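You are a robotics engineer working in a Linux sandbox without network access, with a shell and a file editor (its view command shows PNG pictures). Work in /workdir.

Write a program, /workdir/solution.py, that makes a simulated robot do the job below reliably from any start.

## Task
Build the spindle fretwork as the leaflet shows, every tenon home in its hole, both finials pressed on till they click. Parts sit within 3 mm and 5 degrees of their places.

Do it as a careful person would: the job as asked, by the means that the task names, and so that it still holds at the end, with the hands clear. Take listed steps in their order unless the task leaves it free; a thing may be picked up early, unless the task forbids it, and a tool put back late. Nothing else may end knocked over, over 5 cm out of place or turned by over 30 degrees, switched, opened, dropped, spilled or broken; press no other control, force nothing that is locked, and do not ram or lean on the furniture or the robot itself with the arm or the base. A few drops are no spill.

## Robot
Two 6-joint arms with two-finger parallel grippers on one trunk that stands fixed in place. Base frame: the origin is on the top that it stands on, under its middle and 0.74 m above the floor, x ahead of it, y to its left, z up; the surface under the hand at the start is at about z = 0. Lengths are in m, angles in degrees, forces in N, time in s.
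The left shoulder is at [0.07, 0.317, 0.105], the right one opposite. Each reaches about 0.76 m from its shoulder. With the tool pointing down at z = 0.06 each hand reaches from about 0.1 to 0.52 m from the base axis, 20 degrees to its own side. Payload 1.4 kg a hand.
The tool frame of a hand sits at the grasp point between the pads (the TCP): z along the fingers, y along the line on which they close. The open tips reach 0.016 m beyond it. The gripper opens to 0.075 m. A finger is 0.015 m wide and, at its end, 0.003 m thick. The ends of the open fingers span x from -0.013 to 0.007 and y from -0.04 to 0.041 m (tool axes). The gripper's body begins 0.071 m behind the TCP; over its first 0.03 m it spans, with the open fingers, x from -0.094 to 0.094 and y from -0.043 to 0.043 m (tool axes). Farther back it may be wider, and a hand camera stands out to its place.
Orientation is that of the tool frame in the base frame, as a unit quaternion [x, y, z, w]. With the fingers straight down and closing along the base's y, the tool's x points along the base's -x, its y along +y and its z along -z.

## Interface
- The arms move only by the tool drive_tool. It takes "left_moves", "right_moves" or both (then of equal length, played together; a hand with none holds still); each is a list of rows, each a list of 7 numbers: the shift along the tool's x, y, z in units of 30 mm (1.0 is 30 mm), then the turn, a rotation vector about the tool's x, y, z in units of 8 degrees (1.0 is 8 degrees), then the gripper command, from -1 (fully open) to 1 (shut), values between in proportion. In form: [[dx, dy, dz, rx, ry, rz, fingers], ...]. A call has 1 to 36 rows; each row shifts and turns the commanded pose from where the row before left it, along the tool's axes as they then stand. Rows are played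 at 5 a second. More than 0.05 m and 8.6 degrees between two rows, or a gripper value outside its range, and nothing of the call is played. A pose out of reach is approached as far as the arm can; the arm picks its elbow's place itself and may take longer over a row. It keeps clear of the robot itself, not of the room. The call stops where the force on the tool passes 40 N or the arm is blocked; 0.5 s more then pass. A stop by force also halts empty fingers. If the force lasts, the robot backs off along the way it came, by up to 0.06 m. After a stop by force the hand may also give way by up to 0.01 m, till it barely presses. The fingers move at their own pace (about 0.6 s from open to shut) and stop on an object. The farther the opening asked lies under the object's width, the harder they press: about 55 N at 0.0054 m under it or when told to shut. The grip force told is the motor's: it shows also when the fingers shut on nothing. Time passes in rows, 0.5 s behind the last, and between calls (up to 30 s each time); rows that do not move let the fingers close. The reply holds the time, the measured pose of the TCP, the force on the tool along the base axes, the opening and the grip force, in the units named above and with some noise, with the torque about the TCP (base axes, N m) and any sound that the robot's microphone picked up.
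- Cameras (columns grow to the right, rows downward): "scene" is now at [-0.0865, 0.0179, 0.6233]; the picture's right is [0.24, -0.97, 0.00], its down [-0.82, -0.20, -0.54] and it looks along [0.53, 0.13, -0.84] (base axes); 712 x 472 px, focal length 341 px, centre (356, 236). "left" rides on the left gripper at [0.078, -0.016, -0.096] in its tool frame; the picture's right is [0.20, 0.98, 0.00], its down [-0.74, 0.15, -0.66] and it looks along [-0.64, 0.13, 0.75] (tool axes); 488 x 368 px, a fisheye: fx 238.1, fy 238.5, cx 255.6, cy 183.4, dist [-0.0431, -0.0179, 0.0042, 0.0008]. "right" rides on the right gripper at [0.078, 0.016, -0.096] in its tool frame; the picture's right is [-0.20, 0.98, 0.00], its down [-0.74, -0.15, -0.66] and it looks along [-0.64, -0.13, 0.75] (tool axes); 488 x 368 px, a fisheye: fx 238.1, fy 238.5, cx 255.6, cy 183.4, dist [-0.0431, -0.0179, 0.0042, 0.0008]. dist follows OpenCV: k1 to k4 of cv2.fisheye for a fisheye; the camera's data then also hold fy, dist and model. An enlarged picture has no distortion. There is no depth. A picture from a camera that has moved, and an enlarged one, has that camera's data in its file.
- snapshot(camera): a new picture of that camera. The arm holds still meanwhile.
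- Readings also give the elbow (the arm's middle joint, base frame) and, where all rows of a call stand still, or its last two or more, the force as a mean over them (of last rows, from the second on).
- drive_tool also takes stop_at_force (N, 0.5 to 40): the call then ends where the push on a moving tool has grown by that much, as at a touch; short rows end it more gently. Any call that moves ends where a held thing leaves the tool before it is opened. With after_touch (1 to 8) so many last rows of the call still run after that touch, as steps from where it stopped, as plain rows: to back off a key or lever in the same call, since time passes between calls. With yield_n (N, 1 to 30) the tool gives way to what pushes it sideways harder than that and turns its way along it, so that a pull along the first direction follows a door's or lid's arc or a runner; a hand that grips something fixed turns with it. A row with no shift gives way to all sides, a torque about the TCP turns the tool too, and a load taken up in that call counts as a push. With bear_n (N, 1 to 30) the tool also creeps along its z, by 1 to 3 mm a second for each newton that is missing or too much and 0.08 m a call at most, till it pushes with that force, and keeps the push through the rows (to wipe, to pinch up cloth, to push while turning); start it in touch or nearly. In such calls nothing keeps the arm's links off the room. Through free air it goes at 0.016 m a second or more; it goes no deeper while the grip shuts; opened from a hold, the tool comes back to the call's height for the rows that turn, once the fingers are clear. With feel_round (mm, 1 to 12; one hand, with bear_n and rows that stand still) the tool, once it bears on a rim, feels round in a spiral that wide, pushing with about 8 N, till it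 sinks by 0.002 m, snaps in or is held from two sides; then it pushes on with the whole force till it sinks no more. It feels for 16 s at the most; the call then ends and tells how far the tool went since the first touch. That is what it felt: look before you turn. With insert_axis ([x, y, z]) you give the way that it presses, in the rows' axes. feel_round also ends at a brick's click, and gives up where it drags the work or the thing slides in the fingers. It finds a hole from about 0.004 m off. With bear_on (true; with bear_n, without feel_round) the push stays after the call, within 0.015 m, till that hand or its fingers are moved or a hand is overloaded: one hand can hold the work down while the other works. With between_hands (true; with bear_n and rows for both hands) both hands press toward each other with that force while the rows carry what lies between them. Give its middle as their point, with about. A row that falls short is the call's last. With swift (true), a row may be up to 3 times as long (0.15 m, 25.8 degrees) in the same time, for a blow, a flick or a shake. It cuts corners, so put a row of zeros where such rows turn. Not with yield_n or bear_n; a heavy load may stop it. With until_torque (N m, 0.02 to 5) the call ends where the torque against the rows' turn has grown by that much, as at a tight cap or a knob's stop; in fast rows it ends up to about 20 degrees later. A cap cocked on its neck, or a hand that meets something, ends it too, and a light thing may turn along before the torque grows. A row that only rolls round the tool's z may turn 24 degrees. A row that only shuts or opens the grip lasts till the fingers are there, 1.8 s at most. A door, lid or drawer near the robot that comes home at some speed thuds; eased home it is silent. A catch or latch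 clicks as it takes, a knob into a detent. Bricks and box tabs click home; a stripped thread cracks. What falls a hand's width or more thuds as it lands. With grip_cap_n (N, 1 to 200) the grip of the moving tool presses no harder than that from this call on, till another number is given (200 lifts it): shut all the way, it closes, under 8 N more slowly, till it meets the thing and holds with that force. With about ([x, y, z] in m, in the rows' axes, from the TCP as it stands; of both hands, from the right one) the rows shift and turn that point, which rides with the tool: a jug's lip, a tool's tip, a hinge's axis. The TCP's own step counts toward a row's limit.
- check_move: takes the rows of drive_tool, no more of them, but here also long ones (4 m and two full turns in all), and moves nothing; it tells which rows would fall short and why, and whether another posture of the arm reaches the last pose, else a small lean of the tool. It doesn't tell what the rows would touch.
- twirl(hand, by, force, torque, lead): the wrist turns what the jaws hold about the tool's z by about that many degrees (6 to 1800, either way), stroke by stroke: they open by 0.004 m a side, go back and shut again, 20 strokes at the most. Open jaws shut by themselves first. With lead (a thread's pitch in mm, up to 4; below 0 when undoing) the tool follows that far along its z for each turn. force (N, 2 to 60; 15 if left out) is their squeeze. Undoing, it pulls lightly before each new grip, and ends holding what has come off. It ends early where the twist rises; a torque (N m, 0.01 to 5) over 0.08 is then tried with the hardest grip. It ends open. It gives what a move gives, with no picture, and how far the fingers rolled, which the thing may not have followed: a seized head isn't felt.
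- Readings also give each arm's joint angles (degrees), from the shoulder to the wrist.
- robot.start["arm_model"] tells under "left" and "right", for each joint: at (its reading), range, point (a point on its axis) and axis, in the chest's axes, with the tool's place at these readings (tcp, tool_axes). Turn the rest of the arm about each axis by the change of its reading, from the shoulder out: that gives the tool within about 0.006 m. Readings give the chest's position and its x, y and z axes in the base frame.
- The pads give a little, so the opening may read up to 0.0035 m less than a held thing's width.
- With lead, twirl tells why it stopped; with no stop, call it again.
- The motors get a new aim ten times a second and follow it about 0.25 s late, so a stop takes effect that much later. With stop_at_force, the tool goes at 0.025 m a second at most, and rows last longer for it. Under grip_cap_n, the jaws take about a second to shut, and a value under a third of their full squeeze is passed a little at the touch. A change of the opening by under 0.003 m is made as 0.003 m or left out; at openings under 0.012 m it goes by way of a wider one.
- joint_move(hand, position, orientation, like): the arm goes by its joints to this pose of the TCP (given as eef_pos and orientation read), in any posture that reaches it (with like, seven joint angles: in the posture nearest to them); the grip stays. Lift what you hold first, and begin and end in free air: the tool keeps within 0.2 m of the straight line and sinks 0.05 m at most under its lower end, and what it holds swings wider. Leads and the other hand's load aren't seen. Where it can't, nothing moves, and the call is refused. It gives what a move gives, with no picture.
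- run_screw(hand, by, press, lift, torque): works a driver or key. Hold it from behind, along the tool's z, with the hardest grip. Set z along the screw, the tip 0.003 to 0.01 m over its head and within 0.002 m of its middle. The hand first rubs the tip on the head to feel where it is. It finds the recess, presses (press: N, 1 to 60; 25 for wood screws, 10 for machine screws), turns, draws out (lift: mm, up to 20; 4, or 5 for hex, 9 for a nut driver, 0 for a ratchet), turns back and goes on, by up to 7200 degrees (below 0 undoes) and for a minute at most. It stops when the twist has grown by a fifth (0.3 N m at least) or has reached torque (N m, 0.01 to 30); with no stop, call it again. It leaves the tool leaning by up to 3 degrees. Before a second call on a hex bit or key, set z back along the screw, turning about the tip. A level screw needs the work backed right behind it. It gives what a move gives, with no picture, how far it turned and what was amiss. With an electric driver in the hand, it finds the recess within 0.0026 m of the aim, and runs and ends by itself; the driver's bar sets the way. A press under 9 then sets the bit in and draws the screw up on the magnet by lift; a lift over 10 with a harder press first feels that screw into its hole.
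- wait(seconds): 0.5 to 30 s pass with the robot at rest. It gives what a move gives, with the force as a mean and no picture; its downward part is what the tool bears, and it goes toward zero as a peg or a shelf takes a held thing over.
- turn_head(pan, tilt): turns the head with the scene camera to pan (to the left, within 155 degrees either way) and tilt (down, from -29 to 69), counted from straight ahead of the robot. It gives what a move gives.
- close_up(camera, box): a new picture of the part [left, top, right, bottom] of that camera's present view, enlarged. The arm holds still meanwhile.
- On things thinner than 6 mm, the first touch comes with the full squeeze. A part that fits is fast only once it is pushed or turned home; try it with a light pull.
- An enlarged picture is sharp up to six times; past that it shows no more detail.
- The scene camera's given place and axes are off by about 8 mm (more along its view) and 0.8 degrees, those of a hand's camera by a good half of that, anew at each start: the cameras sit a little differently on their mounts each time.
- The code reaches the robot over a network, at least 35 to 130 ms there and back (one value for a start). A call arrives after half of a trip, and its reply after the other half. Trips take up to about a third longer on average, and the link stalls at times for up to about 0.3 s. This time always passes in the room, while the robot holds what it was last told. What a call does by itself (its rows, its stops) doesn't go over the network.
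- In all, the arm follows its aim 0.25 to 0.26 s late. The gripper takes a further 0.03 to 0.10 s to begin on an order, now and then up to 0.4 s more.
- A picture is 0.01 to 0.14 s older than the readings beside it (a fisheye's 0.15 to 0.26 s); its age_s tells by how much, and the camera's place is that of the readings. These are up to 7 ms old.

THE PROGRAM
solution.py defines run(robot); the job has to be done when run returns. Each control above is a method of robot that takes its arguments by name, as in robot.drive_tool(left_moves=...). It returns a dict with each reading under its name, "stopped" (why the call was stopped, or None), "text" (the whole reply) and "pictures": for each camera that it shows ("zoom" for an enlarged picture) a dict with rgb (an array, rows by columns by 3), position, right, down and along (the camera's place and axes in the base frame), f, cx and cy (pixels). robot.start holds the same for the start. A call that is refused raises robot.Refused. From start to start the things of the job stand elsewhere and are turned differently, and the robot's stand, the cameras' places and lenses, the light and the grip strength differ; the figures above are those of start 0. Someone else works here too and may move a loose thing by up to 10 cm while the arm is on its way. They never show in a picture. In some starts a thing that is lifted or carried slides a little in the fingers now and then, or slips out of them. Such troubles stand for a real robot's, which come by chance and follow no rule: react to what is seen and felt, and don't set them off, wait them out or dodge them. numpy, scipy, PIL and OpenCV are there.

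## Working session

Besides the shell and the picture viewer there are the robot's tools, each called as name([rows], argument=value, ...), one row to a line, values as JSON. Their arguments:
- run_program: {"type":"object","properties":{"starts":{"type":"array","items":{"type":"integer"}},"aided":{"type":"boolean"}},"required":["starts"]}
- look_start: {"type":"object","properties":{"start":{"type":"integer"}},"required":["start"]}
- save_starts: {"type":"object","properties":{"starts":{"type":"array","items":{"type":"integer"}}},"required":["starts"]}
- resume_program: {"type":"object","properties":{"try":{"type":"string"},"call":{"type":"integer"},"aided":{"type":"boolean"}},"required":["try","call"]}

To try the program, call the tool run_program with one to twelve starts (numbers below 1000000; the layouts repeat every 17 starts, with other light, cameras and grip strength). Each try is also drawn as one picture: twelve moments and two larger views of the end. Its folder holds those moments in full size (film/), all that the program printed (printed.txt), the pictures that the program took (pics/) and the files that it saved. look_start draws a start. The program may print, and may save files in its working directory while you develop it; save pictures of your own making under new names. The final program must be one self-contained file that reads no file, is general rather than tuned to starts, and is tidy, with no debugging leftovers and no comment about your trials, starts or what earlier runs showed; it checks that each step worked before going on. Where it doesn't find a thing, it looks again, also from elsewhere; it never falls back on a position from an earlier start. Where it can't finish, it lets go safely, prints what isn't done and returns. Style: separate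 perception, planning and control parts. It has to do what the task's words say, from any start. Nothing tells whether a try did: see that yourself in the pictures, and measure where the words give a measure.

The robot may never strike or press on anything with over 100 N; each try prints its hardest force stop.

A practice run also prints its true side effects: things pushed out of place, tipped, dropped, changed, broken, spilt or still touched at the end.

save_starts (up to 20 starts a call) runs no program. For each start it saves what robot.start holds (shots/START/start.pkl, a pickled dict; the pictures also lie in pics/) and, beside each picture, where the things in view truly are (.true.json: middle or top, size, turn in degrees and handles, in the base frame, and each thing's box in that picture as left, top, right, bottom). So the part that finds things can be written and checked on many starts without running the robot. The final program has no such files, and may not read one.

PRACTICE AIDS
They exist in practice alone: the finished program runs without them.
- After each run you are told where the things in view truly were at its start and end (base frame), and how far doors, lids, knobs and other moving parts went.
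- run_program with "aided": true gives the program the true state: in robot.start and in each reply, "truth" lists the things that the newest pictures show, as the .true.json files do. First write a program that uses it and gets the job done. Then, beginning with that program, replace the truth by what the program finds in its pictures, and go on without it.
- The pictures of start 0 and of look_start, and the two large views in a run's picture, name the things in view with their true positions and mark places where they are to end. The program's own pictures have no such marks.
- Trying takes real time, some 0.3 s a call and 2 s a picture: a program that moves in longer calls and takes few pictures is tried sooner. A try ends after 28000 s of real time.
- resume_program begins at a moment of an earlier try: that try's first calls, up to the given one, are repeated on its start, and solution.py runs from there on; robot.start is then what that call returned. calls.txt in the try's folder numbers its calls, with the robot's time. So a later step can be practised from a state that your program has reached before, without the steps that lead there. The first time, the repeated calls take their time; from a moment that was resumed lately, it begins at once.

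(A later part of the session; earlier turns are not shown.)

```bash
cd /workdir; cat src/f1_survey.py src/f2_handling.py src/g_job.py
```

```text
# ======================================================================================
# Control: looking around
# ======================================================================================

BARS = {"bottom rail": 1, "top rail": 1, "rack": 2}
TOUR = ((0, 35, 0.4), (35, 45, 0.3), (-30, 30, 0.3), (30, 45, 0.3), (-35, 55, 0.3), (20, 25, 0.35))


class Survey:
    """Moves the arms out of the scene camera's way, or their cameras about, to learn where everything is."""

    def __init__(self, robot):
        self.world = World(robot.start)
        self.eyes = Eyes(robot, self.world)
        self.finder, self.scene = Finder(self.eyes), self.world.cameras["scene"]
        self.hands = {side: Hand(robot, self.world, side) for side in SIDES}
        self.hand, self.unsorted = None, {}

    def begin(self):
        for hand in self.hands.values():
            hand.rise()
        for view, camera in self.outlooks():
            self.find_bars(view, camera)
            self.finder.find_loose(view, camera, SHAPES)
            if all(len(self.world.all_of(kind)) == count for kind, count in BARS.items()):
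                break
        for rail in self.world.all_of("bottom rail"):
            self.use(self.sides_by_ease(rail.middle())[0])
        self.sort_rods()

    def park(self):
        for hand in sorted(self.hands.values(), key=lambda hand: hand is not self.hand):
            if not self.world.all_of("top rail") or self.world.all_of("top rail")[0].parent is not hand.arm:
                hand.park()

    def use(self, side):
        """Makes way for that arm and, the first time, learns its errors."""
        for hand in self.hands.values():
            if hand.side != side:
                hand.park()
        self.hand = self.hands[side]
        if not self.hand.arm.learnt:
            self.learn_arm(self.hand)
            self.hand.arm.learnt = True
        return self.hand

    def sides_by_ease(self, target):
        return sorted(SIDES, key=lambda side: np.linalg.norm(target - arm_foot(side)) - 0.25 * self.world.arms[side].learnt)

    def view_from_hand(self, hand, target, *wish):
        """Takes the hand to where its camera sees the target; tells if there is such a place."""
        joints = plan_viewpoint(self.world, hand.arm, target, *wish)
        if joints is not None:
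            hand.travel_to(joints)
        return joints is not None

    def observe_bars(self, view, camera, target):
        bars = [bar for bar in self.world.all_on(TABLE) if bar.kind in BARS]
        for bar in sorted(bars, key=lambda bar: np.linalg.norm(bar.middle() - target)):
            self.eyes.observe(view, camera, bar)

    def learn_arm(self, hand):
        """Finds the errors of an arm and its camera by looking at the nearest rails and racks from several sides."""
        bars = [bar.middle() for bar in self.world.all_on(TABLE) if bar.kind in BARS]
        bars.sort(key=lambda middle: np.linalg.norm(middle - arm_foot(hand.side)))
        for target, wish in zip(itertools.cycle(bars[:3]), TOUR):
            if self.view_from_hand(hand, target, *wish):
                view = self.eyes.overview(hand.camera)
                self.eyes.observe_fingers(view, hand.camera)
                self.observe_bars(view, hand.camera, target)

    def outlooks(self):
        """Overviews (view, camera) of the table: the scene camera's, then the hands' of what has been hidden so far."""
        self.park()
        view, camera = self.eyes.overview(self.scene), self.scene
        cells, spots = WORK_AREA[::4, ::4] + 12 * MM * UP, list(WORK_AREA[48::60, 40::64].reshape(-1, 3))
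        interest = np.exp(np.minimum(Fence(self.world.ground).distance(cells.reshape(-1, 3)), 0) / 0.08)
        for _ in range(10):
            if view is not None:
                yield view, camera
                shown = unscreened(camera, cells, self.eyes.sample(view, camera, cells)[1], self.world.screens(camera))
                interest *= np.where(shown.ravel(), 0.1, 1)
            target = spots.pop(np.argmax((cdist(spots, cells.reshape(-1, 3)) < 0.11) @ interest))
            hand, view = self.use(self.sides_by_ease(target)[0]), None
            if self.view_from_hand(hand, target, 0, 15, 0.35):
                view, camera = self.eyes.overview(hand.camera), hand.camera
                self.observe_bars(view, camera, target)

    def find_bars(self, view, camera):
        for kind, count in BARS.items():
            for _ in range(count - len(self.world.all_of(kind))):
                bar = self.finder.find_bar(view, camera, kind)
                if bar is not None and kind == "rack":
                    self.doubt_holes(bar)

    def doubt_holes(self, rack):
        """Until they have been looked at, the holes of a rack that seem free count as holding the thickest rod."""
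        for hole in free_holes(self.world, rack):
            self.unsorted[self.world.add("post", rack, pose(p=hole), IN_HOLE)] = []

    def sort_rods(self):
        """Looks at the racks from the side to tell what stands in their doubtful holes."""
        for rack in self.world.all_of("rack"):
            rods = [rod for rod in self.world.all_on(rack) if rod in self.unsorted]
            for side, tilt, offset in itertools.product(self.sides_by_ease(rack.middle()), (50, 35), (0, 35)):
                if all(is_clear(self.unsorted[rod]) for rod in rods):
                    break
                hand, target = self.use(side), rack.middle() + 60 * MM * UP
                outward, across = target - arm_foot(side), rack.pose()[:3, 1]
                swing = np.arctan(np.cross(outward, across)[2] / (outward @ across + 1e-9)) / DEG
                if self.view_from_hand(hand, target, np.clip(swing, -55, 55) - np.sign(swing) * offset, tilt, 0.35):
                    view = self.eyes.shoot(hand.camera, np.concatenate([thing.outline() for thing in (rack, *rods)]))
                    if view and self.eyes.observe(view, hand.camera, rack, [slid(rack, 3, 2)]):
                        for rod in rods:
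                            self.unsorted[rod] += self.finder.rod_scores(view, hand.camera, rod)
            for rod in rods:
                kind = rod_kind(self.unsorted.pop(rod))
                self.world.forget(rod)
                if kind is not None:
                    self.world.add(kind, rack, rod.place.value, IN_HOLE)

    def free_parts(self, kind):
        return [part for part in self.world.all_of(kind) if part.parent is TABLE or getattr(part.parent, "kind", "") == "rack"]

    def seek(self, kind):
        """Looks from one place after another until a free part of that kind is known."""
        if kind in RODS:
            for rack in self.world.all_of("rack"):
                self.doubt_holes(rack)
            self.sort_rods()
        for view, camera in self.outlooks() if not self.free_parts(kind) else ():
            self.find_bars(view, camera)
            self.finder.find_loose(view, camera, [kind])
            self.sort_rods()
            if self.free_parts(kind):
                return
        if not self.free_parts(kind):
            raise Trouble("no %s is to be found" % kind)

    def take_stock(self):
        """Checks on what lies on the table with the scene camera, forgets what is gone and seeks it anew."""
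        self.park()
        moved = [thing for thing in self.world.all_on(TABLE) if self.check_on(thing) is False]
        riders = {thing: self.world.riders(thing) for thing in moved}
        for thing in moved:
            self.world.forget(thing)
        view = self.eyes.overview(self.scene)
        for thing in moved:
            found = riders[thing] and self.finder.find_bar(view, self.scene, thing.kind)
            if found:
                self.world.carry_over(riders[thing], thing, found)
        self.find_bars(view, self.scene)
        self.finder.find_loose(view, self.scene, SHAPES)
        self.sort_rods()

    def check_on(self, thing):
        view = self.eyes.shoot(self.scene, thing.outline(), 25 * MM)
        return view and self.eyes.observe(view, self.scene, thing, [slid(thing, 3, 2), slid(thing, 10, 6)])


# ======================================================================================
# Control: handling the parts
# ======================================================================================

ENTRY = 4 * MM


class Handling:
    """Takes parts up, seats them and presses them home, watching them all the way."""

    def __init__(self, survey):
        self.world, self.eyes, self.scene = survey.world, survey.eyes, survey.scene
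        self.belief, self.grip = survey.world.belief, None

    def held_by(self, hand):
        return next(iter(self.world.all_on(hand.arm)), None)

    def sight_loose(self, hand, part):
        """Checks on a part that is about to be taken."""
        view = self.eyes.shoot(hand.camera, part.outline(), 15 * MM)
        if view is not None:
            self.eyes.observe_setting(view, hand.camera, part.parent, part.middle(), part)
            leeways = [slid(part, 2, 3), slid(part, 7, 10)] if part.parent is TABLE else [LEANING, spread(1, 2)]
            if self.eyes.observe(view, hand.camera, part, leeways):
                return
        raise Trouble("the %s is not where it was" % part.kind)

    def sight_held(self, hand, part, seat=None):
        """Finds how a part sits in the fingers and, given its seat, where that is."""
        points = part.outline()
        if seat is not None and isinstance(getattr(seat.base, "shape", None), Turned):
            points = np.r_[points, seat.base.outline(90 * MM)]
        self.belief.loosen(part.place, in_fingers(part, 0.3, 0.3))
        view = self.eyes.shoot(hand.camera, points, 15 * MM)
        leeways = [in_fingers(part, 3, 3), in_fingers(part, 10, 8), in_fingers(part, 16, 22)]
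        if not (view and self.eyes.observe(view, hand.camera, part, leeways)):
            raise Trouble("the %s is not in the fingers as it should be" % part.kind)
        if seat is not None:
            self.eyes.observe_setting(view, hand.camera, seat.base, carry(part.pose(), part.ends()).mean(0))

    def sight_whole(self, part, rail):
        """Looks at the held top rail over all the rods with the scene camera, which sees both of its ends."""
        view = self.eyes.shoot(self.scene, np.r_[part.outline(), rail.outline()])
        for thing in (rail, *self.world.all_on(rail), part) if view else ():
            self.eyes.observe(view, self.scene, thing)

    def pick(self, hand, plan):
        part, base, self.grip = plan.part, plan.part.parent, plan.grip
        hand.set_fingers(plan.grip.opening)
        hand.travel(backed_off(part.pose() @ plan.tool))
        self.sight_loose(hand, part)
        if not best_station(Obstacles(self.world, hand.arm, plan.grip.opening - MM), [approach(part.pose() @ plan.tool)], 0):
            raise Trouble("the way to the %s is not free" % part.kind)
        hand.glide(backed_off(part.pose() @ plan.tool, 18 * MM))
        self.sight_loose(hand, part)
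        hand.settle(part.pose() @ plan.tool, 1 * MM, step=5 * MM)
        hand.set_fingers(0)
        if not -4.5 * MM < hand.arm.gap - plan.grip.width < 1.5 * MM:
            raise Trouble("the fingers missed the %s" % part.kind)
        held = inverse(plan.tool)
        self.belief.set_down(part, hand.arm, held, respread(spread((1.5, 0.4, 1.5), (0.7, 2, 0.7)), held))
        self.lift_clear(hand, part, 0 if base is TABLE else base.shape.size[2])
        if base is not TABLE:
            self.belief.loosen(base.place, slid(base, 1, 0.5))

    def lift_clear(self, hand, part, level):
        """Raises a held part till it is seen to hang above that level."""
        for _ in range(3):
            hand.withdraw(max(level + 12 * MM - part.outline()[:, 2].min(), 8 * MM) * UP)
            self.sight_held(hand, part)
            if part.outline()[:, 2].min() > level + 4 * MM:
                return
        raise Trouble("the %s does not come clear" % part.kind)

    def line_up(self, hand, part, seat, like):
        """Brings the leading points of a held part right above where they go in."""
        for attempt in range(6):
            self.sight_held(hand, part, seat)
            if part.kind == "top rail" and seat.base is not TABLE:
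                self.sight_whole(part, seat.base)
            aim, points = seat.tool_for(part, seat.stroke + 4 * MM, like), carry(part.place.value, part.ends())
            miss = np.linalg.norm(hand.miss(aim, points)[:, :2], axis=1).max()
            doubt = np.sqrt(np.trace(self.belief.predict(seat, part)[1][:2, :2]))
            if seat.base is TABLE or attempt and max(miss, doubt - 0.5 * MM) < (0.6 + 0.35 * attempt) * MM:
                return
            hand.settle(aim, 0.6 * MM, points)
        raise Trouble("the %s cannot be lined up with its place" % part.kind)

    def put(self, hand, seat, plan):
        """Carries the held part to its seat, feels it in and lets go of it."""
        part, like = plan.part, seat.pose() @ plan.tool
        hand.travel(seat.tool_for(part, seat.stroke + HOVER, like))
        for attempt in range(4):
            self.line_up(hand, part, seat, like)
            seated = shifted(seat.tool_for(part, seat.stroke, like), -seat.stroke * UP)
            points = carry(part.place.value, part.ends()) if part.kind == "top rail" else [plan.grip.contact]
            if hand.push(seated, points, seat.stroke - ENTRY, np.inf, 7 + 4 * attempt) < seat.stroke - ENTRY + 0.5 * MM:
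                break
            hand.glide(seat.tool_for(part, seat.stroke + HOVER, like))
        else:
            raise Trouble("the %s does not go into its place" % part.kind)
        snaps = hand.snaps
        try:
            hand.push(seated, points, seat.slack, 4, 6 if seat.base is TABLE else 22)
        finally:
            part.clicked = hand.snaps > snaps
            self.let_go(hand, part, seat.base)
        if seat.base is not TABLE:
            self.inspect(hand.camera, part, seat)

    def let_go(self, hand, part, base):
        hand.set_fingers(self.grip.opening)
        self.belief.hand_over(part, base)
        self.belief.loosen(part.place, slid(part, 2, 4) + spread(1, 2) if base is TABLE else spread(0.5, 0.5))
        self.shake_up(base)
        hand.back_off()

    def shake_up(self, base):
        """Allows for what the touch of a hand may have done to the base and to what it stands on."""
        while base is not TABLE:
            self.belief.loosen(base.place, slid(base, 1, 0.4) if base.parent is TABLE else 0.1 * LEANING)
            base = base.parent

    def inspect(self, camera, part, seat):
        """Looks how high a part stands on its seat, with the scene camera too if need be; tells as Eyes.gauge does."""
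        way = np.concatenate([carry(shifted(seat.pose(), height * UP) @ inverse(part.pose()), part.outline())
                              for height in (0, seat.stroke)])
        seen = None
        for camera in dict.fromkeys((self.scene,) if part.kind == "top rail" else ()) | {camera: None, self.scene: None}:
            view = self.eyes.shoot(camera, way, 20 * MM)
            if view is not None:
                self.eyes.observe_setting(view, camera, seat.base, seat.pose()[:3, 3], part)
                seen = self.judge(view, camera, part, seat)
            if seen:
                break
        return seen

    def judge(self, view, camera, part, seat):
        seen = self.eyes.gauge(view, camera, part, seat)
        if seen is not None:
            low = seat.height_of(part) < (2.5 if part.presses else 1.7) * MM
            part.home = seen and low and (part.clicked or part.kind != "finial")
        return seen

    def press(self, hand, seat, plan):
        """Bears on a part that is not home yet: with the finger tips on a ball, else with the part in the grip."""
        part, grip = plan.part, plan.grip

        def tool():
            return seat.pose() @ pose(p=max(seat.height_of(part), 0) * UP) @ plan.tool

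        hand.set_fingers(grip.opening)
        hand.travel(backed_off(tool(), STEP_BACK))
        planned = tool()
        if not self.inspect(hand.camera, part, seat):
            raise Trouble("the %s is not to be seen in its place" % part.kind)
        if part.home or stride(planned, tool()) > 6 * MM:
            return
        hand.glide(backed_off(tool(), STEP_BACK))
        hand.settle(shifted(tool(), (0 if grip.pinch else 3 * MM) * UP), step=5 * MM)
        hand.set_fingers(0 if grip.pinch else grip.width)
        snaps, most = hand.snaps, min(26 + 5 * part.presses, 36)
        try:
            firm = most if part.kind == "finial" else 5 + 5 * part.presses
            hand.push(seat.pose() @ plan.tool, [grip.contact], 0, firm, most)
        finally:
            part.clicked, part.presses = part.clicked or hand.snaps > snaps, part.presses + 1
            hand.set_fingers(grip.opening)
            self.shake_up(seat.base)
            hand.back_off(STEP_BACK)
        self.inspect(hand.camera, part, seat)

    def get_clear(self, hand):
        """After a mishap: forgets a part that was lost and takes the hand away from whatever it is at."""
        part = self.held_by(hand)
        if part is not None and hand.arm.gap < 4 * MM:
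            self.world.forget(part)
            part = None
        if part is None and hand.fingers == 1:
            hand.set_fingers(self.grip.opening)
        if Obstacles(self.world, hand.arm, hand.arm.gap).clearance(hand.arm.joints)[0, 0] < 6 * MM:
            hand.withdraw(25 * MM * (-hand.arm.pose()[:3, 2] if part is None else UP))


# ======================================================================================
# The job
# ======================================================================================

# The leaflet's steps: each part and the hole of the bottom rail that it goes into or over.
STEPS = (("post", 1), ("post", 7), ("spindle", 3), ("spindle", 5), ("low dowel", 2), ("low dowel", 6), ("high dowel", 4),
         ("ball", 2), ("ball", 4), ("ball", 6), ("top rail", 4), ("finial", 1), ("finial", 7))
ROD_IN_HOLE = {hole: kind for kind, hole in STEPS if kind in RODS}
COLLARS = {"low dowel": 30, "high dowel": 72}
MOST_SETBACKS = 10
AWKWARD = -9


class Job:
    """Works through the leaflet, always on the first part that is not home."""

    def __init__(self, robot):
        self.survey = Survey(robot)
        self.world, self.handling = self.survey.world, Handling(self.survey)

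    def seat_for(self, kind, hole):
        """The seat of a step, or None while what it rests on is missing."""
        rails = self.world.all_of("bottom rail")
        if not rails:
            return None
        if kind in RODS:
            return Seat(kind, rails[0], pose(p=rails[0].shape.holes[hole - 1]), 19)
        if kind == "top rail":
            return Seat(kind, rails[0], pose(p=154 * MM * UP), 30)
        rod = self.occupant(self.seat_for(ROD_IN_HOLE[hole], hole))
        if rod is None:
            return None
        if kind == "finial":
            return Seat(kind, rod, pose(p=148 * MM * UP), 12, 3.5)
        collar = COLLARS[rod.kind]
        return Seat(kind, rod, pose(p=(collar + 13) * MM * UP), 143 - collar, 98 - collar)

    def occupant(self, seat):
        parts = self.world.all_on(seat.base) if seat else []
        return next((part for part in parts if part.kind == seat.kind
                     and np.linalg.norm(relative(seat, part)[:2, 3]) < 15 * MM), None)

    def open_steps(self):
        parts = [self.occupant(self.seat_for(*step)) for step in STEPS]
        return [step for step, part in zip(STEPS, parts) if part is None or not part.home]

    def choose(self, plans_for):
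        """The best of the plans that each arm can make, with a leaning to the arm at work; that arm is made ready."""
        def liking(plan):
            return plan.merit + plan.arm.learnt + (plan.arm is self.survey.hand.arm)

        arms = sorted(self.world.arms.values(), key=lambda arm: arm is not self.survey.hand.arm)
        plan = plans_for(arms[0])
        if plan is None or plan.merit < -3:
            plan = max(filter(None, (plan, plans_for(arms[1]))), key=liking, default=None)
        if plan is None:
            return None
        known = plan.arm.learnt
        self.survey.use(plan.arm.side)
        return plan if known else self.choose(plans_for)

    def fetch(self, seat):
        """Takes up a part for the seat; if no arm can well bring one there in one go, first moves one to a better spot."""
        if not self.survey.free_parts(seat.kind):
            self.survey.seek(seat.kind)
        parts, grips = self.survey.free_parts(seat.kind), grips_for(seat.kind)
        plan = self.choose(lambda arm: best_plan(plan_transfer(self.world, arm, part, part.pose(), seat, grips) for part in parts))
        for part in parts if plan is None or plan.merit < AWKWARD else ():
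            first, rest = not part.moved_aside and plan_relay(self.world, part, seat) or (None, None)
            if first is not None:
                hand = self.survey.use(first.arm.side)
                self.handling.pick(hand, plan_transfer(self.world, hand.arm, part, part.pose(), rest, [first.grip]) or first)
                part.moved_aside = plan is not None
                return self.put_down(hand, part, [rest])
        if plan is None:
            raise Trouble("no arm can bring a %s to its place" % seat.kind)
        self.handling.pick(self.survey.hand, plan)

    def put_down(self, hand, part, seats):
        """Puts the held part on the first of the seats that the arm can reach, else aside."""
        def rests():
            yield from sorted(rests_for(self.world, part),
                              key=lambda rest: (rest.base is TABLE, np.linalg.norm(rest.pose()[:3, 3] - part.middle())))

        for seat in itertools.chain(seats, rests()):
            plan = plan_leaving(self.world, hand.arm, part, seat, self.handling.grip, inverse(part.place.value))
            if plan is not None:
                return self.handling.put(hand, seat, plan)
        raise Trouble("there is no place to put the %s" % part.kind)

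    def finish(self, part, seat):
        if part.presses >= 5:
            raise Trouble("the %s does not go home" % part.kind)
        plan = self.choose(lambda arm: plan_pressing(self.world, arm, part, seat))
        if plan is None:
            raise Trouble("no arm can press the %s home" % part.kind)
        self.handling.press(self.survey.hand, seat, plan)

    def advance(self, kind, hole):
        """Does the next thing for one step."""
        seat, hand = self.seat_for(kind, hole), self.survey.hand
        if seat is None:
            return self.survey.seek("bottom rail")
        held, part = self.handling.held_by(hand), self.occupant(seat)
        if held is not None:
            self.put_down(hand, held, [seat] if held.kind == kind and part is None else [])
        elif part is not None:
            self.finish(part, seat)
        else:
            self.fetch(seat)

    def review(self):
        """Checks with the scene camera that what has been built is still there and home."""
        self.survey.park()
        eyes, scene = self.survey.eyes, self.survey.scene
        for rail in self.world.all_of("bottom rail"):
            view = eyes.shoot(scene, np.concatenate([thing.outline() for thing in (rail, *self.world.riders(rail))]), 30 * MM)
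            for step in STEPS if view and eyes.observe(view, scene, rail, [slid(rail, 3, 2)]) else ():
                seat = self.seat_for(*step)
                part = self.occupant(seat)
                if part is not None and self.handling.judge(view, scene, part, seat) is False:
                    self.world.forget(part)

    def recover(self):
        if self.survey.hand is None:
            return self.survey.begin()
        self.handling.get_clear(self.survey.hand)
        self.survey.take_stock()
        self.review()

    def build(self):
        for _ in range(2):
            for _ in range(6 * len(STEPS)):
                if not self.open_steps():
                    break
                self.advance(*self.open_steps()[0])
            self.review()
            if not self.open_steps():
                return
        raise Trouble("the parts do not stay home")

    def wind_up(self):
        """Puts aside whatever is still held and takes the arms away."""
        hand = self.survey.hand
        if hand is not None:
            self.handling.get_clear(hand)
            if self.handling.held_by(hand) is not None:
                self.put_down(hand, self.handling.held_by(hand), [])
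        self.survey.park()

    def do(self):
        for _ in range(MOST_SETBACKS):
            try:
                self.recover()
                self.build()
                print("The fretwork is built.")
                return
            except Trouble as trouble:
                print("Setback: %s." % trouble)
        try:
            self.wind_up()
        except Trouble as trouble:
            print("While winding up: %s." % trouble)
        print("Not done: " + ", ".join("the %s at hole %d" % step for step in self.open_steps()))


def run(robot):
    Job(robot).do()
```

```bash
cd /workdir; cat exp/dev.py exp/e22.py exp/mk.sh exp/lg.sh exp/t6.py exp/t7.py exp/truthworld.py exp/lib.py; ls runs | tail -5
```

```text
# ---- dev wrapper ----
import pickle, time, base64, zlib
np.set_printoptions(precision=1,suppress=True,linewidth=200)
NAMES={'wide bottom rail':'bottom rail','narrow top rail':'top rail','drilled offcut':'rack','dark end post':'post','turned spindle':'spindle','low collar dowel':'low dowel','high collar dowel':'high dowel','drilled ball':'ball','acorn finial':'finial'}
LOG=open('log.txt','w')
def log(*a): print('#%d'%Spy.calls,*a,file=LOG,flush=True)
class Spy:
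    clock=0; calls=0; truth=[]; pics=0; cur=None; last=None
    def __init__(s,robot): s._r=robot; s.start=robot.start; s.Refused=robot.Refused; Spy.truth=robot.start.get('truth') or []
    def __getattr__(s,n):
        f=getattr(s._r,n)
        def g(**k):
            r=f(**k); Spy.calls+=1
            if r.get('truth'): Spy.truth=r['truth']
            Spy.clock=r.get('clock',Spy.clock)
            extra=[l for l in r['text'].split('\n') if l.strip() and not l.startswith(('left_','right_','chest','stops so far','head','left j','right j','clock'))]
            if n=='drive_tool' and extra: log('!!',extra)
            return r
        return g
def _flush():
    if Spy.cur is not None:
        n,img,txt,_=Spy.cur
        for i,t in enumerate(txt[:14]): cv2.putText(img,t,(3,12+13*i),0,0.42,(255,255,255),1,cv2.LINE_AA)
        cv2.imwrite('ov%04d.jpg'%n,img[...,::-1],[1,88]); Spy.cur=None
_shoot=Eyes.shoot_box
def shoot_box(self,camera,low,high):
    _flush(); v=_shoot(self,camera,low,high); Spy.pics+=1
    Spy.cur=(Spy.calls,((np.clip(v.rgb,0,255)/255.)**0.75*255).astype(np.uint8).copy(),['#%d %s f%d'%(Spy.calls,camera.name,v.focal)],v); return v
Eyes.shoot_box=shoot_box
def _paint(view,kind,f,screens,t):
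    if Spy.cur and Spy.cur[3] is view:
        Spy.cur[2].append(t); tr=Trace(view,SHAPES[kind],f.T,screens)
        for q in tr.pixels: cv2.circle(Spy.cur[1],tuple(np.round(q*16).astype(int)),11,(0,255,0) if f.good else (255,0,0),-1,cv2.LINE_AA,4)
_fit=Eyes.fit
def fit(self,view,camera,thing,leeway=None):
    f=_fit(self,view,camera,thing,leeway)
    if f.in_sight:
        d=pose_log(inverse(relative(camera,thing))@f.T)
        t='%s%s q%.2f n%d s%.0f d%.1f/%.1f'%(thing.kind,'' if leeway is None else '+',f.quality,f.edges,f.surprise,np.linalg.norm(d[:3]+np.cross(d[3:],thing.shape.middle))/MM,np.linalg.norm(d[3:])/DEG)
        log('   fit',camera.name[0],t,'' if f.good else 'NO'); _paint(view,thing.kind,f,self.world.screens(camera,thing),t)
    return f
Eyes.fit=fit
_try=Eyes.try_out
def try_out(self,view,camera,parent,guesses,screens):
    fits=_try(self,view,camera,parent,guesses,screens); k=int(np.argmax([f.merit for f in fits])); f=fits[k]
    by={}
    for g,x in zip(guesses,fits): by[g[0]]=max(by.get(g[0],-9),x.merit)
    t='%s q%.2f n%d s%.0f o%.2f'%(guesses[k][0],f.quality,f.edges,f.surprise,f.open_share)
    log('   try',camera.name[0],t,(camera.pose()@f.T)[:3,3]/MM,' '.join('%s:%.2f'%(a[:4],b) for a,b in by.items()) if len(by)>1 else '','' if f.good else 'NO'); _paint(view,guesses[k][0],f,screens,t)
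    return fits
Eyes.try_out=try_out
def show_truth(*kinds):
    log('truth',[(NAMES[t['name']],t['centre'],t['tilt'],t['yaw']) for t in Spy.truth if NAMES.get(t['name']) in kinds])
def show_cal(w,side):
    a=w.arms[side]; c=w.cameras[side]; sd=np.sqrt(np.diag(w.belief.cov))
    log('cal',side,'off',a.offsets.value/DEG,sd[a.offsets.rows]/DEG,'mount',pose_log(inverse(c.told)@c.mount.value)/np.repeat([MM,DEG],3),sd[c.mount.rows][:3]/MM)
def tilt_of(g): return round((180-np.degrees(np.arctan2(g.tool[0,2],g.tool[2,2]))+180)%360-180)
def compare(w,truth):
    out=[]; left=list(w.things)
    for t in {(t['name'],tuple(t['centre'])):t for t in truth if t['name'] in NAMES}.values():
        c=[x for x in left if x.kind==NAMES[t['name']] and np.linalg.norm(x.middle()-t['centre'])<.03]
        if c: x=min(c,key=lambda x:np.linalg.norm(x.middle()-t['centre'])); left.remove(x); out.append('%s %.0f'%(x.kind[:4],np.linalg.norm(x.middle()-t['centre'])/MM))
        else: out.append('MISSING %s %s'%(t['name'],t['centre']))
    return ', '.join(out+['EXTRA %s %s'%(x.kind,x.middle()/MM) for x in left if x.kind!='rack'])
# ---- recorder ----
REC={'fits':[],'joints':[]}
_align=align
def _desc(sh):
    for k,v in SHAPES.items():
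        if v is sh: return k
    return ('cloud',sh.balls.astype(np.float32)) if isinstance(sh,Cloud) else ('hull',sh.corners.astype(np.float32))
def align(view,shape,expected,cov,screens=()):
    f=_align(view,shape,expected,cov,screens)
    if f.in_sight:
        import inspect; who=[fr.function for fr in inspect.stack(0)[1:7]]
        if 'find_loose' not in who or f.merit>.6:
            REC['fits'].append(dict(call=Spy.calls,pic=Spy.pics,kind=_desc(shape),expected=expected,cov=cov,screens=[(_desc(s),T) for s,T in screens if not isinstance(s,Cloud) or len(REC['fits'])<0],T=f.T,q=f.quality,s=f.surprise,who=who,balance=getattr(view,'bal',None)))
    return f
_vi=View.__init__
def _vinit(s,p,b): _vi(s,p,b); s.bal=b
View.__init__=_vinit
_play=Hand.play
def play(s,readings,rest=1,start=None,**o):
    if not hasattr(s,'cmd'): s.cmd=s.arm.reading()
    if len(readings): s.cmd=s.cmd@inverse(s.arm.reading() if start is None else start)@readings[-1]
    _play(s,readings,rest,start,**o)
    import inspect
    REC['joints'].append((Spy.calls,s.side,joints_for(s.side,s.cmd),s.arm.joints,s.force(),len(readings),rest,[fr.function for fr in inspect.stack(0)[1:4]],joints_for(s.side,readings[-1]) if len(readings) else None))
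Hand.play=play
def save_rec(): pickle.dump(REC,open('rec.pkl','wb'))


def wrap(cls,name,before=None,after=None):
    f=getattr(cls,name)
    def g(self,*a,**k):
        if before: before(self,*a,**k)
        try: r=f(self,*a,**k)
        except Trouble as t:
            if not getattr(t,'logged',0): t.logged=1; log('TROUBLE in',name,t)
            raise
        if after: after(r,self,*a,**k)
        return r
    setattr(cls,name,g)
def pl(p): return '%s %s tilt%d w%d merit %.1f at %s'%(p.arm.side,p.part.kind,tilt_of(p.grip),p.grip.width/MM,p.merit,p.part.middle()/MM)
def near_truth(part):
    c=[t for t in Spy.truth if NAMES.get(t['name'])==part.kind]
    if not c: return ''
    t=min(c,key=lambda t:np.linalg.norm(part.middle()-t['centre']))
    return 'TRUE %s tilt %s'%(np.array(t['centre'])/MM,t.get('tilt'))
def held_err(part,plan_tool=None):
    return pose_log(part.place.value)
wrap(Job,'advance',lambda s,k,h:log('== advance',k,h,'t=%.0f'%Spy.clock))
wrap(Job,'recover',lambda s:log('== recover'),lambda r,s:log('RESULT',compare(s.world,Spy.truth)))
wrap(Job,'review',lambda s:log('== review'),lambda r,s:log('open',s.open_steps()))
wrap(Survey,'learn_arm',lambda s,h:log('learn',h.side),lambda r,s,h:show_cal(s.world,h.side))
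wrap(Survey,'seek',lambda s,k:log('seek',k))
def _picked(r,s,h,p):
    d=p.part.place.value@p.tool; log('picked gap %.1f'%(h.arm.gap/MM),'off',(carry(p.part.place.value,carry(p.tool,p.grip.contact))-p.grip.contact)/MM,'axis %.1f'%(angle_between(p.part.place.value[:3,2],inverse(p.tool)[:3,2])/DEG))
wrap(Handling,'pick',lambda s,h,p:log('pick',pl(p)),_picked)
wrap(Handling,'put',lambda s,h,seat,p:log('put',pl(p),'->',seat.pose()[:3,3]/MM))
wrap(Handling,'press',lambda s,h,seat,p:log('press',pl(p)))
wrap(Handling,'line_up')
wrap(Handling,'sight_held',None,lambda r,s,h,part,seat=None:seat is not None and log('  over seat',carry(relative(seat,part),part.ends()).ravel()/MM,'lean %.1f'%(angle_between(seat.pose()[:3,2],part.pose()[:3,2])/DEG),'doubt %.1f'%(np.sqrt(np.trace(s.belief.predict(seat,part)[1][:2,:2]))/MM)))
wrap(Handling,'judge',None,lambda r,s,v,c,part,seat:log('  judge',c.name,part.kind,r,'h %.1f'%(seat.height_of(part)/MM),'home',part.home,'clicked',part.clicked,near_truth(part)))
class P: seated=None; steps=[]
def _push0(s,seated,point,end,firm,most): P.seated,P.point,P.steps=seated,point,[]
wrap(Hand,'push',_push0,lambda r,s,seated,point,end,firm,most:log('  push end %.1f firm %.0f most %.0f -> %.1f |'%(end/MM,firm,most,r/MM),' '.join(P.steps)))
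def _re(r,s,a,b):
    m=s.miss(P.seated,P.point)/MM; m=m[m[:,2].argmax()]; P.steps.append('%.1f:%.0fN(%.0f,%.0f;%.0f)'%(m[2],s.force(),m[0],m[1],angle_between(s.arm.pose()[:3,2],P.seated[:3,2])/DEG))
wrap(Hand,'reaim',None,_re)
wrap(Hand,'travel_to')
MOST_SETBACKS=4
def run(robot):
    robot=Spy(robot); t0=time.process_time(); J=Job(robot)
    try: J.do()
    except Exception:
        import traceback; log(traceback.format_exc()); print(traceback.format_exc()[-600:])
    _flush(); save_rec(); print('calls %d pics %d clock %.0f cpu %.0f'%(Spy.calls,Spy.pics,Spy.clock,time.process_time()-t0))
#!/bin/sh
# mk.sh eN : src + dev wrapper + experiment -> solution.py
cd /workdir; cat src/[a-z]*.py exp/dev.py > solution.py; for f in "$@"; do cat exp/$f.py >> solution.py; done; python3 -m py_compile solution.py
#!/bin/sh
# lg.sh RUNDIR FROM TO [width] : log without fits between call numbers
awk -v a=$2 -v b=$3 '{n=substr($1,2)+0} n>=a && n<=b' /workdir/runs/$1/log.txt | grep -v "stops so far: [0-9]*, the hardest at [0-9]* N'\]$" | grep -v "${SKIP:-   fit\|   try}" | cut -c1-${4:-400}
# offline: plan the whole job on the truth of each layout (no routes unless ROUTE=1)
from truthworld import *
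import time,os
np.set_printoptions(precision=2,suppress=True,linewidth=200)
def tilt_of(g): return round((180-np.degrees(np.arctan2(g.tool[0,2],g.tool[2,2]))+180)%360-180)
class R: pass
for k in map(int,sys.argv[1:]):
    w,start=make_world(k); r=R(); r.start=start; J=Job(r); J.world=J.survey.world=w; t0=time.process_time()
    for t in w.all_on(TABLE): w.ground+=list(t.outline()[:,:2])
    cur='left'; out=[]; w.arms['left'].learnt=True
    def pick(f):
        global cur
        ps=[p for p in (f(a) for a in w.arms.values()) if p]
        if not ps: return None
        p=max(ps,key=lambda p:p.merit+(p.arm.side==cur)+(p.arm.side=='left')); cur=p.arm.side; return p
    d=lambda p:'%s%d%s(%.1f)'%(p.arm.side[0].upper(),tilt_of(p.grip),'@%d'%(p.grip.tool[0,3]/MM) if p.part.kind=='top rail' else '',p.merit) if p else 'NONE'
    for kind,hole in STEPS:
        seat=J.seat_for(kind,hole); parts=J.survey.free_parts(kind); txt=kind[:2]+str(hole)+':'
        if not parts: out.append(txt+'unknown'); w.add(kind,seat.base,seat.place,spread(1,1)); continue
        f=lambda a:best_plan(plan_transfer(w,a,p,p.pose(),seat,grips_for(kind)) for p in parts)
        p=pick(f)
        if p is None or p.merit<AWKWARD:
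            for part in parts:
                rl=plan_relay(w,part,seat)
                if rl: txt+='RELAY %s%s%s>'%(d(rl[0]),'E' if rl[0].grip.width>.04 else '',(rl[1].pose()[:2,3]/MM).round()); w.belief.set_down(part,rl[1].base,rl[1].place,spread(1,1)); p=pick(f); break
        txt+=d(p); part=p.part if p else parts[0]
        if kind in('ball','finial'):
            w.belief.set_down(part,seat.base,shifted(seat.place,seat.slack*UP),spread(1,1)); txt+='+'+d(pick(lambda a:plan_pressing(w,a,part,seat)))
        w.belief.set_down(part,seat.base,seat.place,spread(1,1)); out.append(txt)
    print(k,' '.join(out[int(os.environ.get('FROM',0)):]),'cpu %.0f'%(time.process_time()-t0),flush=True)
# offline: finial feasibility tables
from truthworld import *
import time,os
np.set_printoptions(precision=0,suppress=True,linewidth=200)
def tilt_of(g): return round((180-np.degrees(np.arctan2(g.tool[0,2],g.tool[2,2]))+180)%360-180)
class R: pass
TILTS=(20,30,40,48,55,62,70,80,90,100,110,120,135,-135,-120,-110,-100,-90,-80,-70,-60,-45,-30)
def built(k):
    w,start=make_world(k); r=R(); r.start=start; J=Job(r); J.world=J.survey.world=w
    for t in w.all_on(TABLE): w.ground+=list(t.outline()[:,:2])
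    for kind,hole in STEPS[:-2]:
        seat=J.seat_for(kind,hole); parts=J.survey.free_parts(kind)
        if not parts: w.add(kind,seat.base,seat.place,spread(1,1)); continue
        w.belief.set_down(parts[0],seat.base,seat.place,spread(1,1))
    return w,J
if __name__=='__main__':
  for k in map(int,sys.argv[1:]):
    w,J=built(k); rail=w.all_of('bottom rail')[0]
    print('layout',k,'rail',rail.middle()/MM,'yaw %.0f'%(np.arctan2(*rail.pose()[1::-1,0])/DEG))
    print(' '*32+''.join('%5d'%t for t in TILTS))
    grips=[Grip((0,0,7),6.5,t,24,0) for t in TILTS]
    f=lambda p:'%5.0f'%p.merit if p else '    .'
    for part in w.all_of('finial'):
        for a in w.arms.values():
            print(('take %s yaw%4.0f %s'%(part.middle()[:2]/MM,np.arctan2(*part.pose()[1::-1,2])/DEG,a.side[0])).ljust(32)+''.join(f(plan_taking(w,a,part,part.pose(),g)) for g in grips))
    for hole in (1,7):
        seat=J.seat_for('finial',hole)
        for a in w.arms.values():
            print(('put %d %s %s'%(hole,seat.pose()[:2,3]/MM,a.side[0])).ljust(32)+''.join(f(plan_leaving(w,a,part,seat,g,g.tool)) for g in grips))
from lib import *
NAMES={'wide bottom rail':'bottom rail','narrow top rail':'top rail','drilled offcut':'rack','dark end post':'post','turned spindle':'spindle','low collar dowel':'low dowel','high collar dowel':'high dowel','drilled ball':'ball','acorn finial':'finial'}
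def truth_things(k):
    seen={}
    for c in ('scene','left','right'):
        for t in json.load(open(f'/workdir/shots/{k}/pics/000_{c}.true.json'))['things']:
            if t['name'] in NAMES: seen[(t['name'],tuple(t['centre']))]=t
    return list(seen.values())
def true_pose(t):
    kind=NAMES[t['name']]; S=SHAPES[kind]; R=rot_z(t['yaw']*DEG)
    if kind=='finial': R=R@rot_y(90*DEG)
    return kind,pose(R,np.array(t['centre'])-R@S.middle)
def make_world(k):
    start=pickle.load(open(f'/workdir/shots/{k}/start.pkl','rb')); w=World(start); th=[true_pose(t) for t in truth_things(k)]
    for s,a in w.arms.items(): a.joints=PARKED[s]
    for sel,first in ((lambda y:y>0.2,0),(lambda y:y<0.2,0)):
        rods=sorted([(kd,T) for kd,T in th if kd in RODS and sel(T[1,3])],key=lambda o:o[1][0,3])
        d=unit(rods[-1][1][:3,3]-rods[0][1][:3,3]); R=rot_z(np.arctan2(d[1],d[0]))
        rack=w.add('rack',TABLE,pose(R,(rods[0][1][:3,3]+0.099*d)*[1,1,0]),spread(1,1))
        for j,(kd,T) in enumerate(rods): w.add(kd,rack,pose(p=SHAPES['rack'].holes[j]),spread(.3,.3))
    for kd,T in th:
        if kd not in RODS: w.add(kd,TABLE,T,spread(1,1))
    return w,start
import glob,pickle,json,sys,numpy as np
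sys.path.insert(0,'/workdir/exp')
from mont import mont
from PIL import Image
np.set_printoptions(precision=4,suppress=True,linewidth=170)
exec(compile(''.join(open(f).read() for f in sorted(glob.glob('/workdir/src/[a-z]*.py'))),'/workdir/solution.py','exec'),globals())
def load(path):
    if path.endswith('.pkl'): return pickle.load(open(path,'rb'))['pic']
    p={k:(np.array(v) if isinstance(v,list) else v) for k,v in json.load(open(path[:-4]+'.json')).items()}
    p['rgb']=np.asarray(Image.open(path).convert('RGB')); return p
def canvas(view): return ((np.clip(view.rgb,0,255)/255.)**0.75*255).astype(np.uint8).copy()
def paint(img,view,shape,T,screens=(),col=None):
    t=Trace(view,shape,T,screens)
    for q,k in zip(t.pixels,t.kinds): cv2.circle(img,tuple(np.round(q*16).astype(int)),12,col or [(0,255,0),(0,200,255),(255,255,0)][k],-1,cv2.LINE_AA,4)
    return img
022_start4
023_start15
023_start3
023_start4
023_start9
```

View /workdir/start0/pics/000_scene.png

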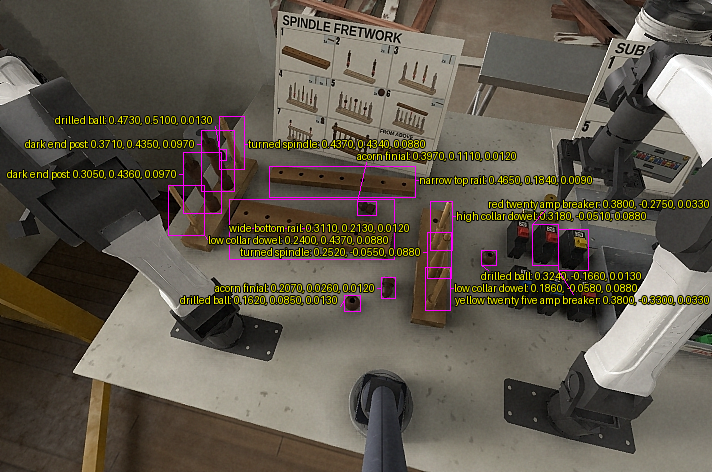

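```bash
cd /workdir; for s in 3 4 9 15; do echo "--- $s"; cat runs/023_start$s/printed.txt | head; done; sh exp/lg.sh 023_start15 330 2000 330 | head -120
```

```text
--- 3
Setback: the left arm was stopped: stopped in row 10 (left hand): the force on the tool passed its limit at 41 N (the readings are from after the stop); the commanded pose is now the measured one.
Setback: the top rail is not to be seen in its place.
Setback: the top rail is not to be seen in its place.
Setback: no arm can press the low dowel home.
Not done: the low dowel at hole 2, the top rail at hole 4, the finial at hole 1, the finial at hole 7
calls 702 pics 170 clock 1198 cpu 163
--- 4
Setback: the finial is not in the fingers as it should be.
Setback: no free way for the right arm.
Setback: no free way for the right arm.
Setback: no free way for the right arm.
While winding up: there is no place to put the finial.
Not done: the finial at hole 7
calls 706 pics 138 clock 1179 cpu 98
--- 9
Setback: no ball is to be found.
Setback: no free way for the right arm.
Setback: no free way for the right arm.
Setback: no free way for the right arm.
While winding up: no free way for the right arm.
Not done: the ball at hole 6, the top rail at hole 4, the finial at hole 1, the finial at hole 7
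calls 474 pics 149 clock 902 cpu 260
--- 15
Setback: the left arm was stopped: stopped in row 7 (left hand): the held thing left the tool; the commanded pose is now the measured one.
Setback: no arm can bring a finial to its place.
Setback: no arm can bring a finial to its place.
Setback: no arm can bring a finial to its place.
Not done: the finial at hole 7
calls 613 pics 146 clock 968 cpu 97
#342   push end 26.0 firm 4 most 22 -> 23.9 | 63.1:0N(0,0;0) 62.0:9N(7,-3;2) 61.7:9N(1,0;0) 61.3:12N(0,0;0) 60.4:16N(1,1;0) 57.6:17N(-6,4;2) 54.5:18N(-6,3;2) 50.3:19N(-4,3;1) 45.2:20N(-3,4;1) 34.7:19N(-6,5;2) 24.4:18N(-10,5;3) 21.8:17N(-7,5;2) 20.4:16N(-5,4;2) 21.5:4N(-4,4;1)
#345   judge left ball True h 22.3 home False clicked False TRUE [280. 193. 132.] tilt 1
#345 == advance ball 4 t=545
#345 press left ball tilt16 w13 merit -3.5 at [289.  196.3 131.1]
#348   judge left ball True h 22.4 home False clicked False TRUE [280. 193. 132.] tilt 1
#362   push end 0.0 firm 5 most 26 -> 20.2 | 23.7:4N(0,-0;0) 22.3:13N(1,0;1) 21.4:15N(-4,5;2) 20.7:20N(-6,5;2) 18.6:21N(-7,7;2) 16.7:24N(-9,8;2) 14.2:27N(-9,8;3) 18.5:17N(-6,7;2)
#365   judge left ball True h 20.3 home False clicked False TRUE [281. 193. 129.] tilt 2
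#365 == advance ball 4 t=577
#365 press left ball tilt16 w13 merit -3.5 at [288.8 196.  129.2]
#367   judge left ball True h 20.1 home False clicked False TRUE [281. 193. 129.] tilt 2
#386   push end 0.0 firm 10 most 31 -> 1.2 | 21.4:3N(0,-0;0) 20.8:4N(0,0;0) 20.6:8N(0,-0;0) 20.3:12N(-0,0;0) 19.2:16N(-4,2;1) 18.0:20N(-6,3;1) 15.4:23N(-7,5;2) 10.3:23N(-11,8;3) 3.3:23N(-3,4;1) -1.1:23N(-6,6;2) -3.2:23N(-10,7;3) -4.7:23N(-2,3;1) -5.3:24N(-4,5;1) -5.7:31N(-4,4;1) -0.3:16N(-1,1;1)
#389   judge left ball True h -0.4 home True clicked False TRUE [280. 193. 109.] tilt 1
#389 == advance ball 6 t=618
#389 pick left ball tilt20 w29 merit -2.5 at [368.5 272.3  13. ]
#400 picked gap 28.1 off [ 0.7  0.1 -0.3] axis 0.2
#400 == advance ball 6 t=636
#400 put left ball tilt20 w29 merit -1.2 at [368.5 273.4  24.8] -> [289.9 295.5  66.5]
#402   over seat [ -0.6  -3.2 110.1] lean 0.6 doubt 0.8
#406   over seat [ -0.4   0.3 104.2] lean 0.3 doubt 0.7
#411   push end 109.0 firm inf most 7 -> 106.9 | 114.9:1N(1,0;0) 111.2:1N(-0,1;0) 107.7:1N(-0,0;0) 106.9:0N(-0,-0;0)
#420   push end 68.0 firm 4 most 22 -> 66.4 | 104.1:1N(-0,-0;0) 100.4:1N(0,-1;0) 94.7:1N(0,0;0) 87.0:1N(1,-0;0) 79.4:0N(0,0;0) 70.7:1N(-0,1;0) 67.6:1N(0,0;0) 66.4:1N(0,0;0)
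#423   judge left ball True h -0.6 home True clicked False TRUE [282. 292.  67.] tilt 0
#423 == advance top rail 4 t=675
#423 pick left top rail tilt20 w40 merit -5.2 at [462.8 197.9   9. ]
#435 picked gap 39.8 off [ 0.6 -0.2 -0.3] axis 0.4
#435 == advance top rail 4 t=694
#435 put left top rail tilt20 w40 merit -2.0 at [461.7 199.4  19.4] -> [287.7 195.7 154. ]
#437   over seat [-149.7    0.9   39.1  150.3    0.4   36.9] lean 0.4 doubt 2.5
#442   over seat [-150.1    0.8   34.3  149.9    0.5   33.8] lean 0.2 doubt 0.8
#445   over seat [-150.     0.9   34.1  150.     0.5   33.8] lean 0.2 doubt 0.4
#453   push end 26.0 firm inf most 7 -> 23.9 | 32.6:-1N(1,0;0) 31.0:-3N(2,-0;0) 29.1:-1N(-2,-0;0) 25.8:-1N(-0,-0;0) 25.2:-1N(-0,0;0) 23.9:-1N(1,0;0)
#502   push end 0.0 firm 4 most 22 -> 2.0 | 22.2:-1N(-0,-0;0) 18.4:-0N(-0,0;0) 14.0:1N(-0,0;0) 12.7:14N(2,-3;1) 12.4:7N(-1,-4;1) 11.9:3N(-2,-3;1) 11.7:6N(-1,-1;1) 11.2:6N(-2,-2;0) 10.9:4N(-2,-1;0) 10.9:4N(-1,-0;0) 10.3:8N(-1,1;0) 10.3:12N(-0,-0;0) 10.0:18N(-2,0;0) 10.1:18N(-3,-1;1) 9.9:18N(-3,-1;1) 10.4:18N(-4,-2;1) 10.6:20N(-4,
#505   judge scene top rail True h 1.0 home True clicked False TRUE [280. 193. 163.] tilt 0
#505 == advance finial 1 t=796
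#505 pick left finial tilt90 w41 merit -3.3 at [422.  466.3  12. ]
#517 picked gap 40.2 off [-0.7  0.3  0.6] axis 0.6
#517 put left finial tilt90 w41 merit -1.4 at [421.8 467.1  23.1] -> [130.  140.5  12. ]
#520   over seat [-19.2  -2.2   0.3] lean 0.6 doubt 3.1
#523 !! ['stopped in row 7 (left hand): the held thing left the tool; the commanded pose is now the measured one']
#523 TROUBLE in reaim the left arm was stopped: stopped in row 7 (left hand): the held thing left the tool; the commanded pose is now the measured one
#523 == recover
#538 == review
#540   judge scene post True h -0.3 home True clicked False TRUE [279.  42.  95.] tilt 0
#540   judge scene post True h 0.2 home True clicked False TRUE [282. 343.  95.] tilt 0
#540   judge scene spindle True h -1.2 home True clicked False TRUE [280. 142.  86.] tilt 0
#540   judge scene spindle True h -0.7 home True clicked False TRUE [281. 242.  86.] tilt 0
#540   judge scene low dowel True h -0.1 home True clicked False TRUE [279.  93.  86.] tilt 0
#540   judge scene low dowel True h 0.1 home True clicked False TRUE [281. 293.  86.] tilt 1
#540   judge scene high dowel True h -0.5 home True clicked False TRUE [280. 192.  86.] tilt 0
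#540   judge scene ball True h -0.0 home True clicked False TRUE [279.  93.  67.] tilt 0
#540   judge scene ball True h 1.2 home True clicked False TRUE [280. 192. 109.] tilt 1
#540   judge scene ball True h 0.0 home True clicked False TRUE [281. 293.  67.] tilt 1
#540   judge scene top rail True h 1.1 home True clicked False TRUE [280. 193. 163.] tilt 0
#540 open [('finial', 1), ('finial', 7)]
#540 RESULT bott 8, post 9, low  8, spin 9, high 9, spin 10, low  9, post 8, ball 8, ball 9, ball 9, top  9, fini 8, fini 9, rack 10
#540 == advance finial 1 t=866
#540 pick left finial tilt80 w24 merit -3.8 at [150.7 111.3  12. ]
#551 picked gap 23.0 off [-0.2  0.1 -0.5] axis 0.3
#551 == advance finial 1 t=892
#551 put left finial tilt80 w24 merit -3.4 at [150.2 110.6  23.5] -> [286.7  45.4 171.8]
#553   over seat [ 0.3  3.5 17.5] lean 0.6 doubt 0.6
#556   over seat [ 0.9 -0.1 16.1] lean 0.4 doubt 0.5
#562   push end 8.0 firm inf most 7 -> 6.4 | 15.0:0N(-0,-0;0) 13.4:1N(0,0;0) 11.3:1N(-0,0;0) 7.5:1N(1,0;0) 6.4:1N(-1,0;0)
#567   push end 3.5 firm 4 most 22 -> 1.7 | 3.8:1N(1,1;0) 2.7:1N(0,0;0) 2.4:0N(0,0;0) 1.7:1N(0,-0;0)
#570   judge left finial True h 1.5 home False clicked False TRUE [278.  42. 194.] tilt 0
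#570 == advance finial 1 t=922
#570 press left finial tilt15 w24 merit -3.2 at [285.1  46.3 194.6]
#572   judge left finial True h 2.5 home False clicked False TRUE [278.  42. 194.] tilt 0
#587 !! ['heard: snap']
#588   push end 0.0 firm 26 most 26 -> 2.7 | 1.7:5N(0,-0;1) 1.8:2N(-0,-0;0) 1.5:7N(-0,-1;0) 1.1:6N(1,0;0) 0.7:13N(0,0;0) 0.5:14N(0,2;0) 0.4:16N(-1,1;0) -0.2:18N(-1,2;0) -1.5:20N(-1,2;0) 0.6:4N(-1,1;0)
#591   judge left finial True h 1.3 home True clicked True TRUE [279.  42. 193.] tilt 0
#591 == advance finial 7 t=955
#591 TROUBLE in advance no arm can bring a finial to its place
#591 == recover
#602 == review
#603   judge scene post True h -0.5 home True clicked False TRUE [279.  42.  95.] tilt 0
#603   judge scene post True h 0.1 home True clicked False TRUE [282. 343.  95.] tilt 0
#603   judge scene spindle True h -1.4 home True clicked False TRUE [280. 142.  86.] tilt 0
#603   judge scene spindle True h -0.6 home True clicked False TRUE [281. 242.  86.] tilt 0
#603   judge scene low dowel True h -0.2 home True clicked False TRUE [279.  93.  86.] tilt 0
#603   judge scene low dowel True h 0.2 home True clicked False TRUE [281. 293.  86.] tilt 1
#603   judge scene high dowel True h -0.3 home True clicked False TRUE [280. 192.  86.] tilt 0
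#603   judge scene ball True h 0.0 home True clicked False TRUE [279.  92.  67.] tilt 0
#603   judge scene ball True h 0.9 home True clicked False TRUE [280. 192. 109.] tilt 1
#603   judge scene ball True h -0.1 home True clicked False TRUE [281. 293.  67.] tilt 1
#603   judge scene top rail True h 1.0 home True clicked False TRUE [280. 193. 163.] tilt 0
#603   judge scene finial True h 0.5 home True clicked True TRUE [279.  42. 193.] tilt 0
#603 open [('finial', 7)]
#603 RESULT bott 8, post 9, low  8, spin 9, high 9, spin 9, low  9, post 8, ball 9, ball 9, ball 9, top  9, fini 9, fini 9, rack 10
#603 == advance finial 7 t=968
#603 TROUBLE in advance no arm can bring a finial to its place
#603 == recover
#612 == review
#613   judge scene post True h -0.5 home True clicked False TRUE [279.  42.  95.] tilt 0
#613   judge scene post True h 0.2 home True clicked False TRUE [282. 343.  95.] tilt 0
#613   judge scene spindle True h -1.2 home True clicked False TRUE [280. 142.  86.] tilt 0
#613   judge scene spindle True h -0.6 home True clicked False TRUE [281. 242.  86.] tilt 0
#613   judge scene low dowel True h -0.2 home True clicked False TRUE [279.  93.  86.] tilt 0
#613   judge scene low dowel True h -0.1 home True clicked False TRUE [281. 293.  86.] tilt 1
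#613   judge scene high dowel True h -0.2 home True clicked False TRUE [280. 192.  86.] tilt 0
#613   judge scene ball True h 0.1 home True clicked False TRUE [279.  92.  67.] tilt 0
#613   judge scene ball True h 0.6 home True clicked False TRUE [280. 192. 109.] tilt 1
#613   judge scene ball True h 0.1 home True clicked False TRUE [281. 293.  67.] tilt 1
#613   judge scene top rail True h 1.2 home True clicked False TRUE [280. 193. 163.] tilt 0
#613   judge scene finial True h 0.5 home True clicked True TRUE [279.  42. 193.] tilt 0
#613 open [('finial', 7)]
#613 RESULT bott 8, post 9, low  8, spin 9, high 9, spin 10, low  9, post 8, ball 9, ball 9, ball 9, top  9, fini 9, fini 9, rack 10
#613 == advance finial 7 t=968
#613 TROUBLE in advance no arm can bring a finial to its place
```

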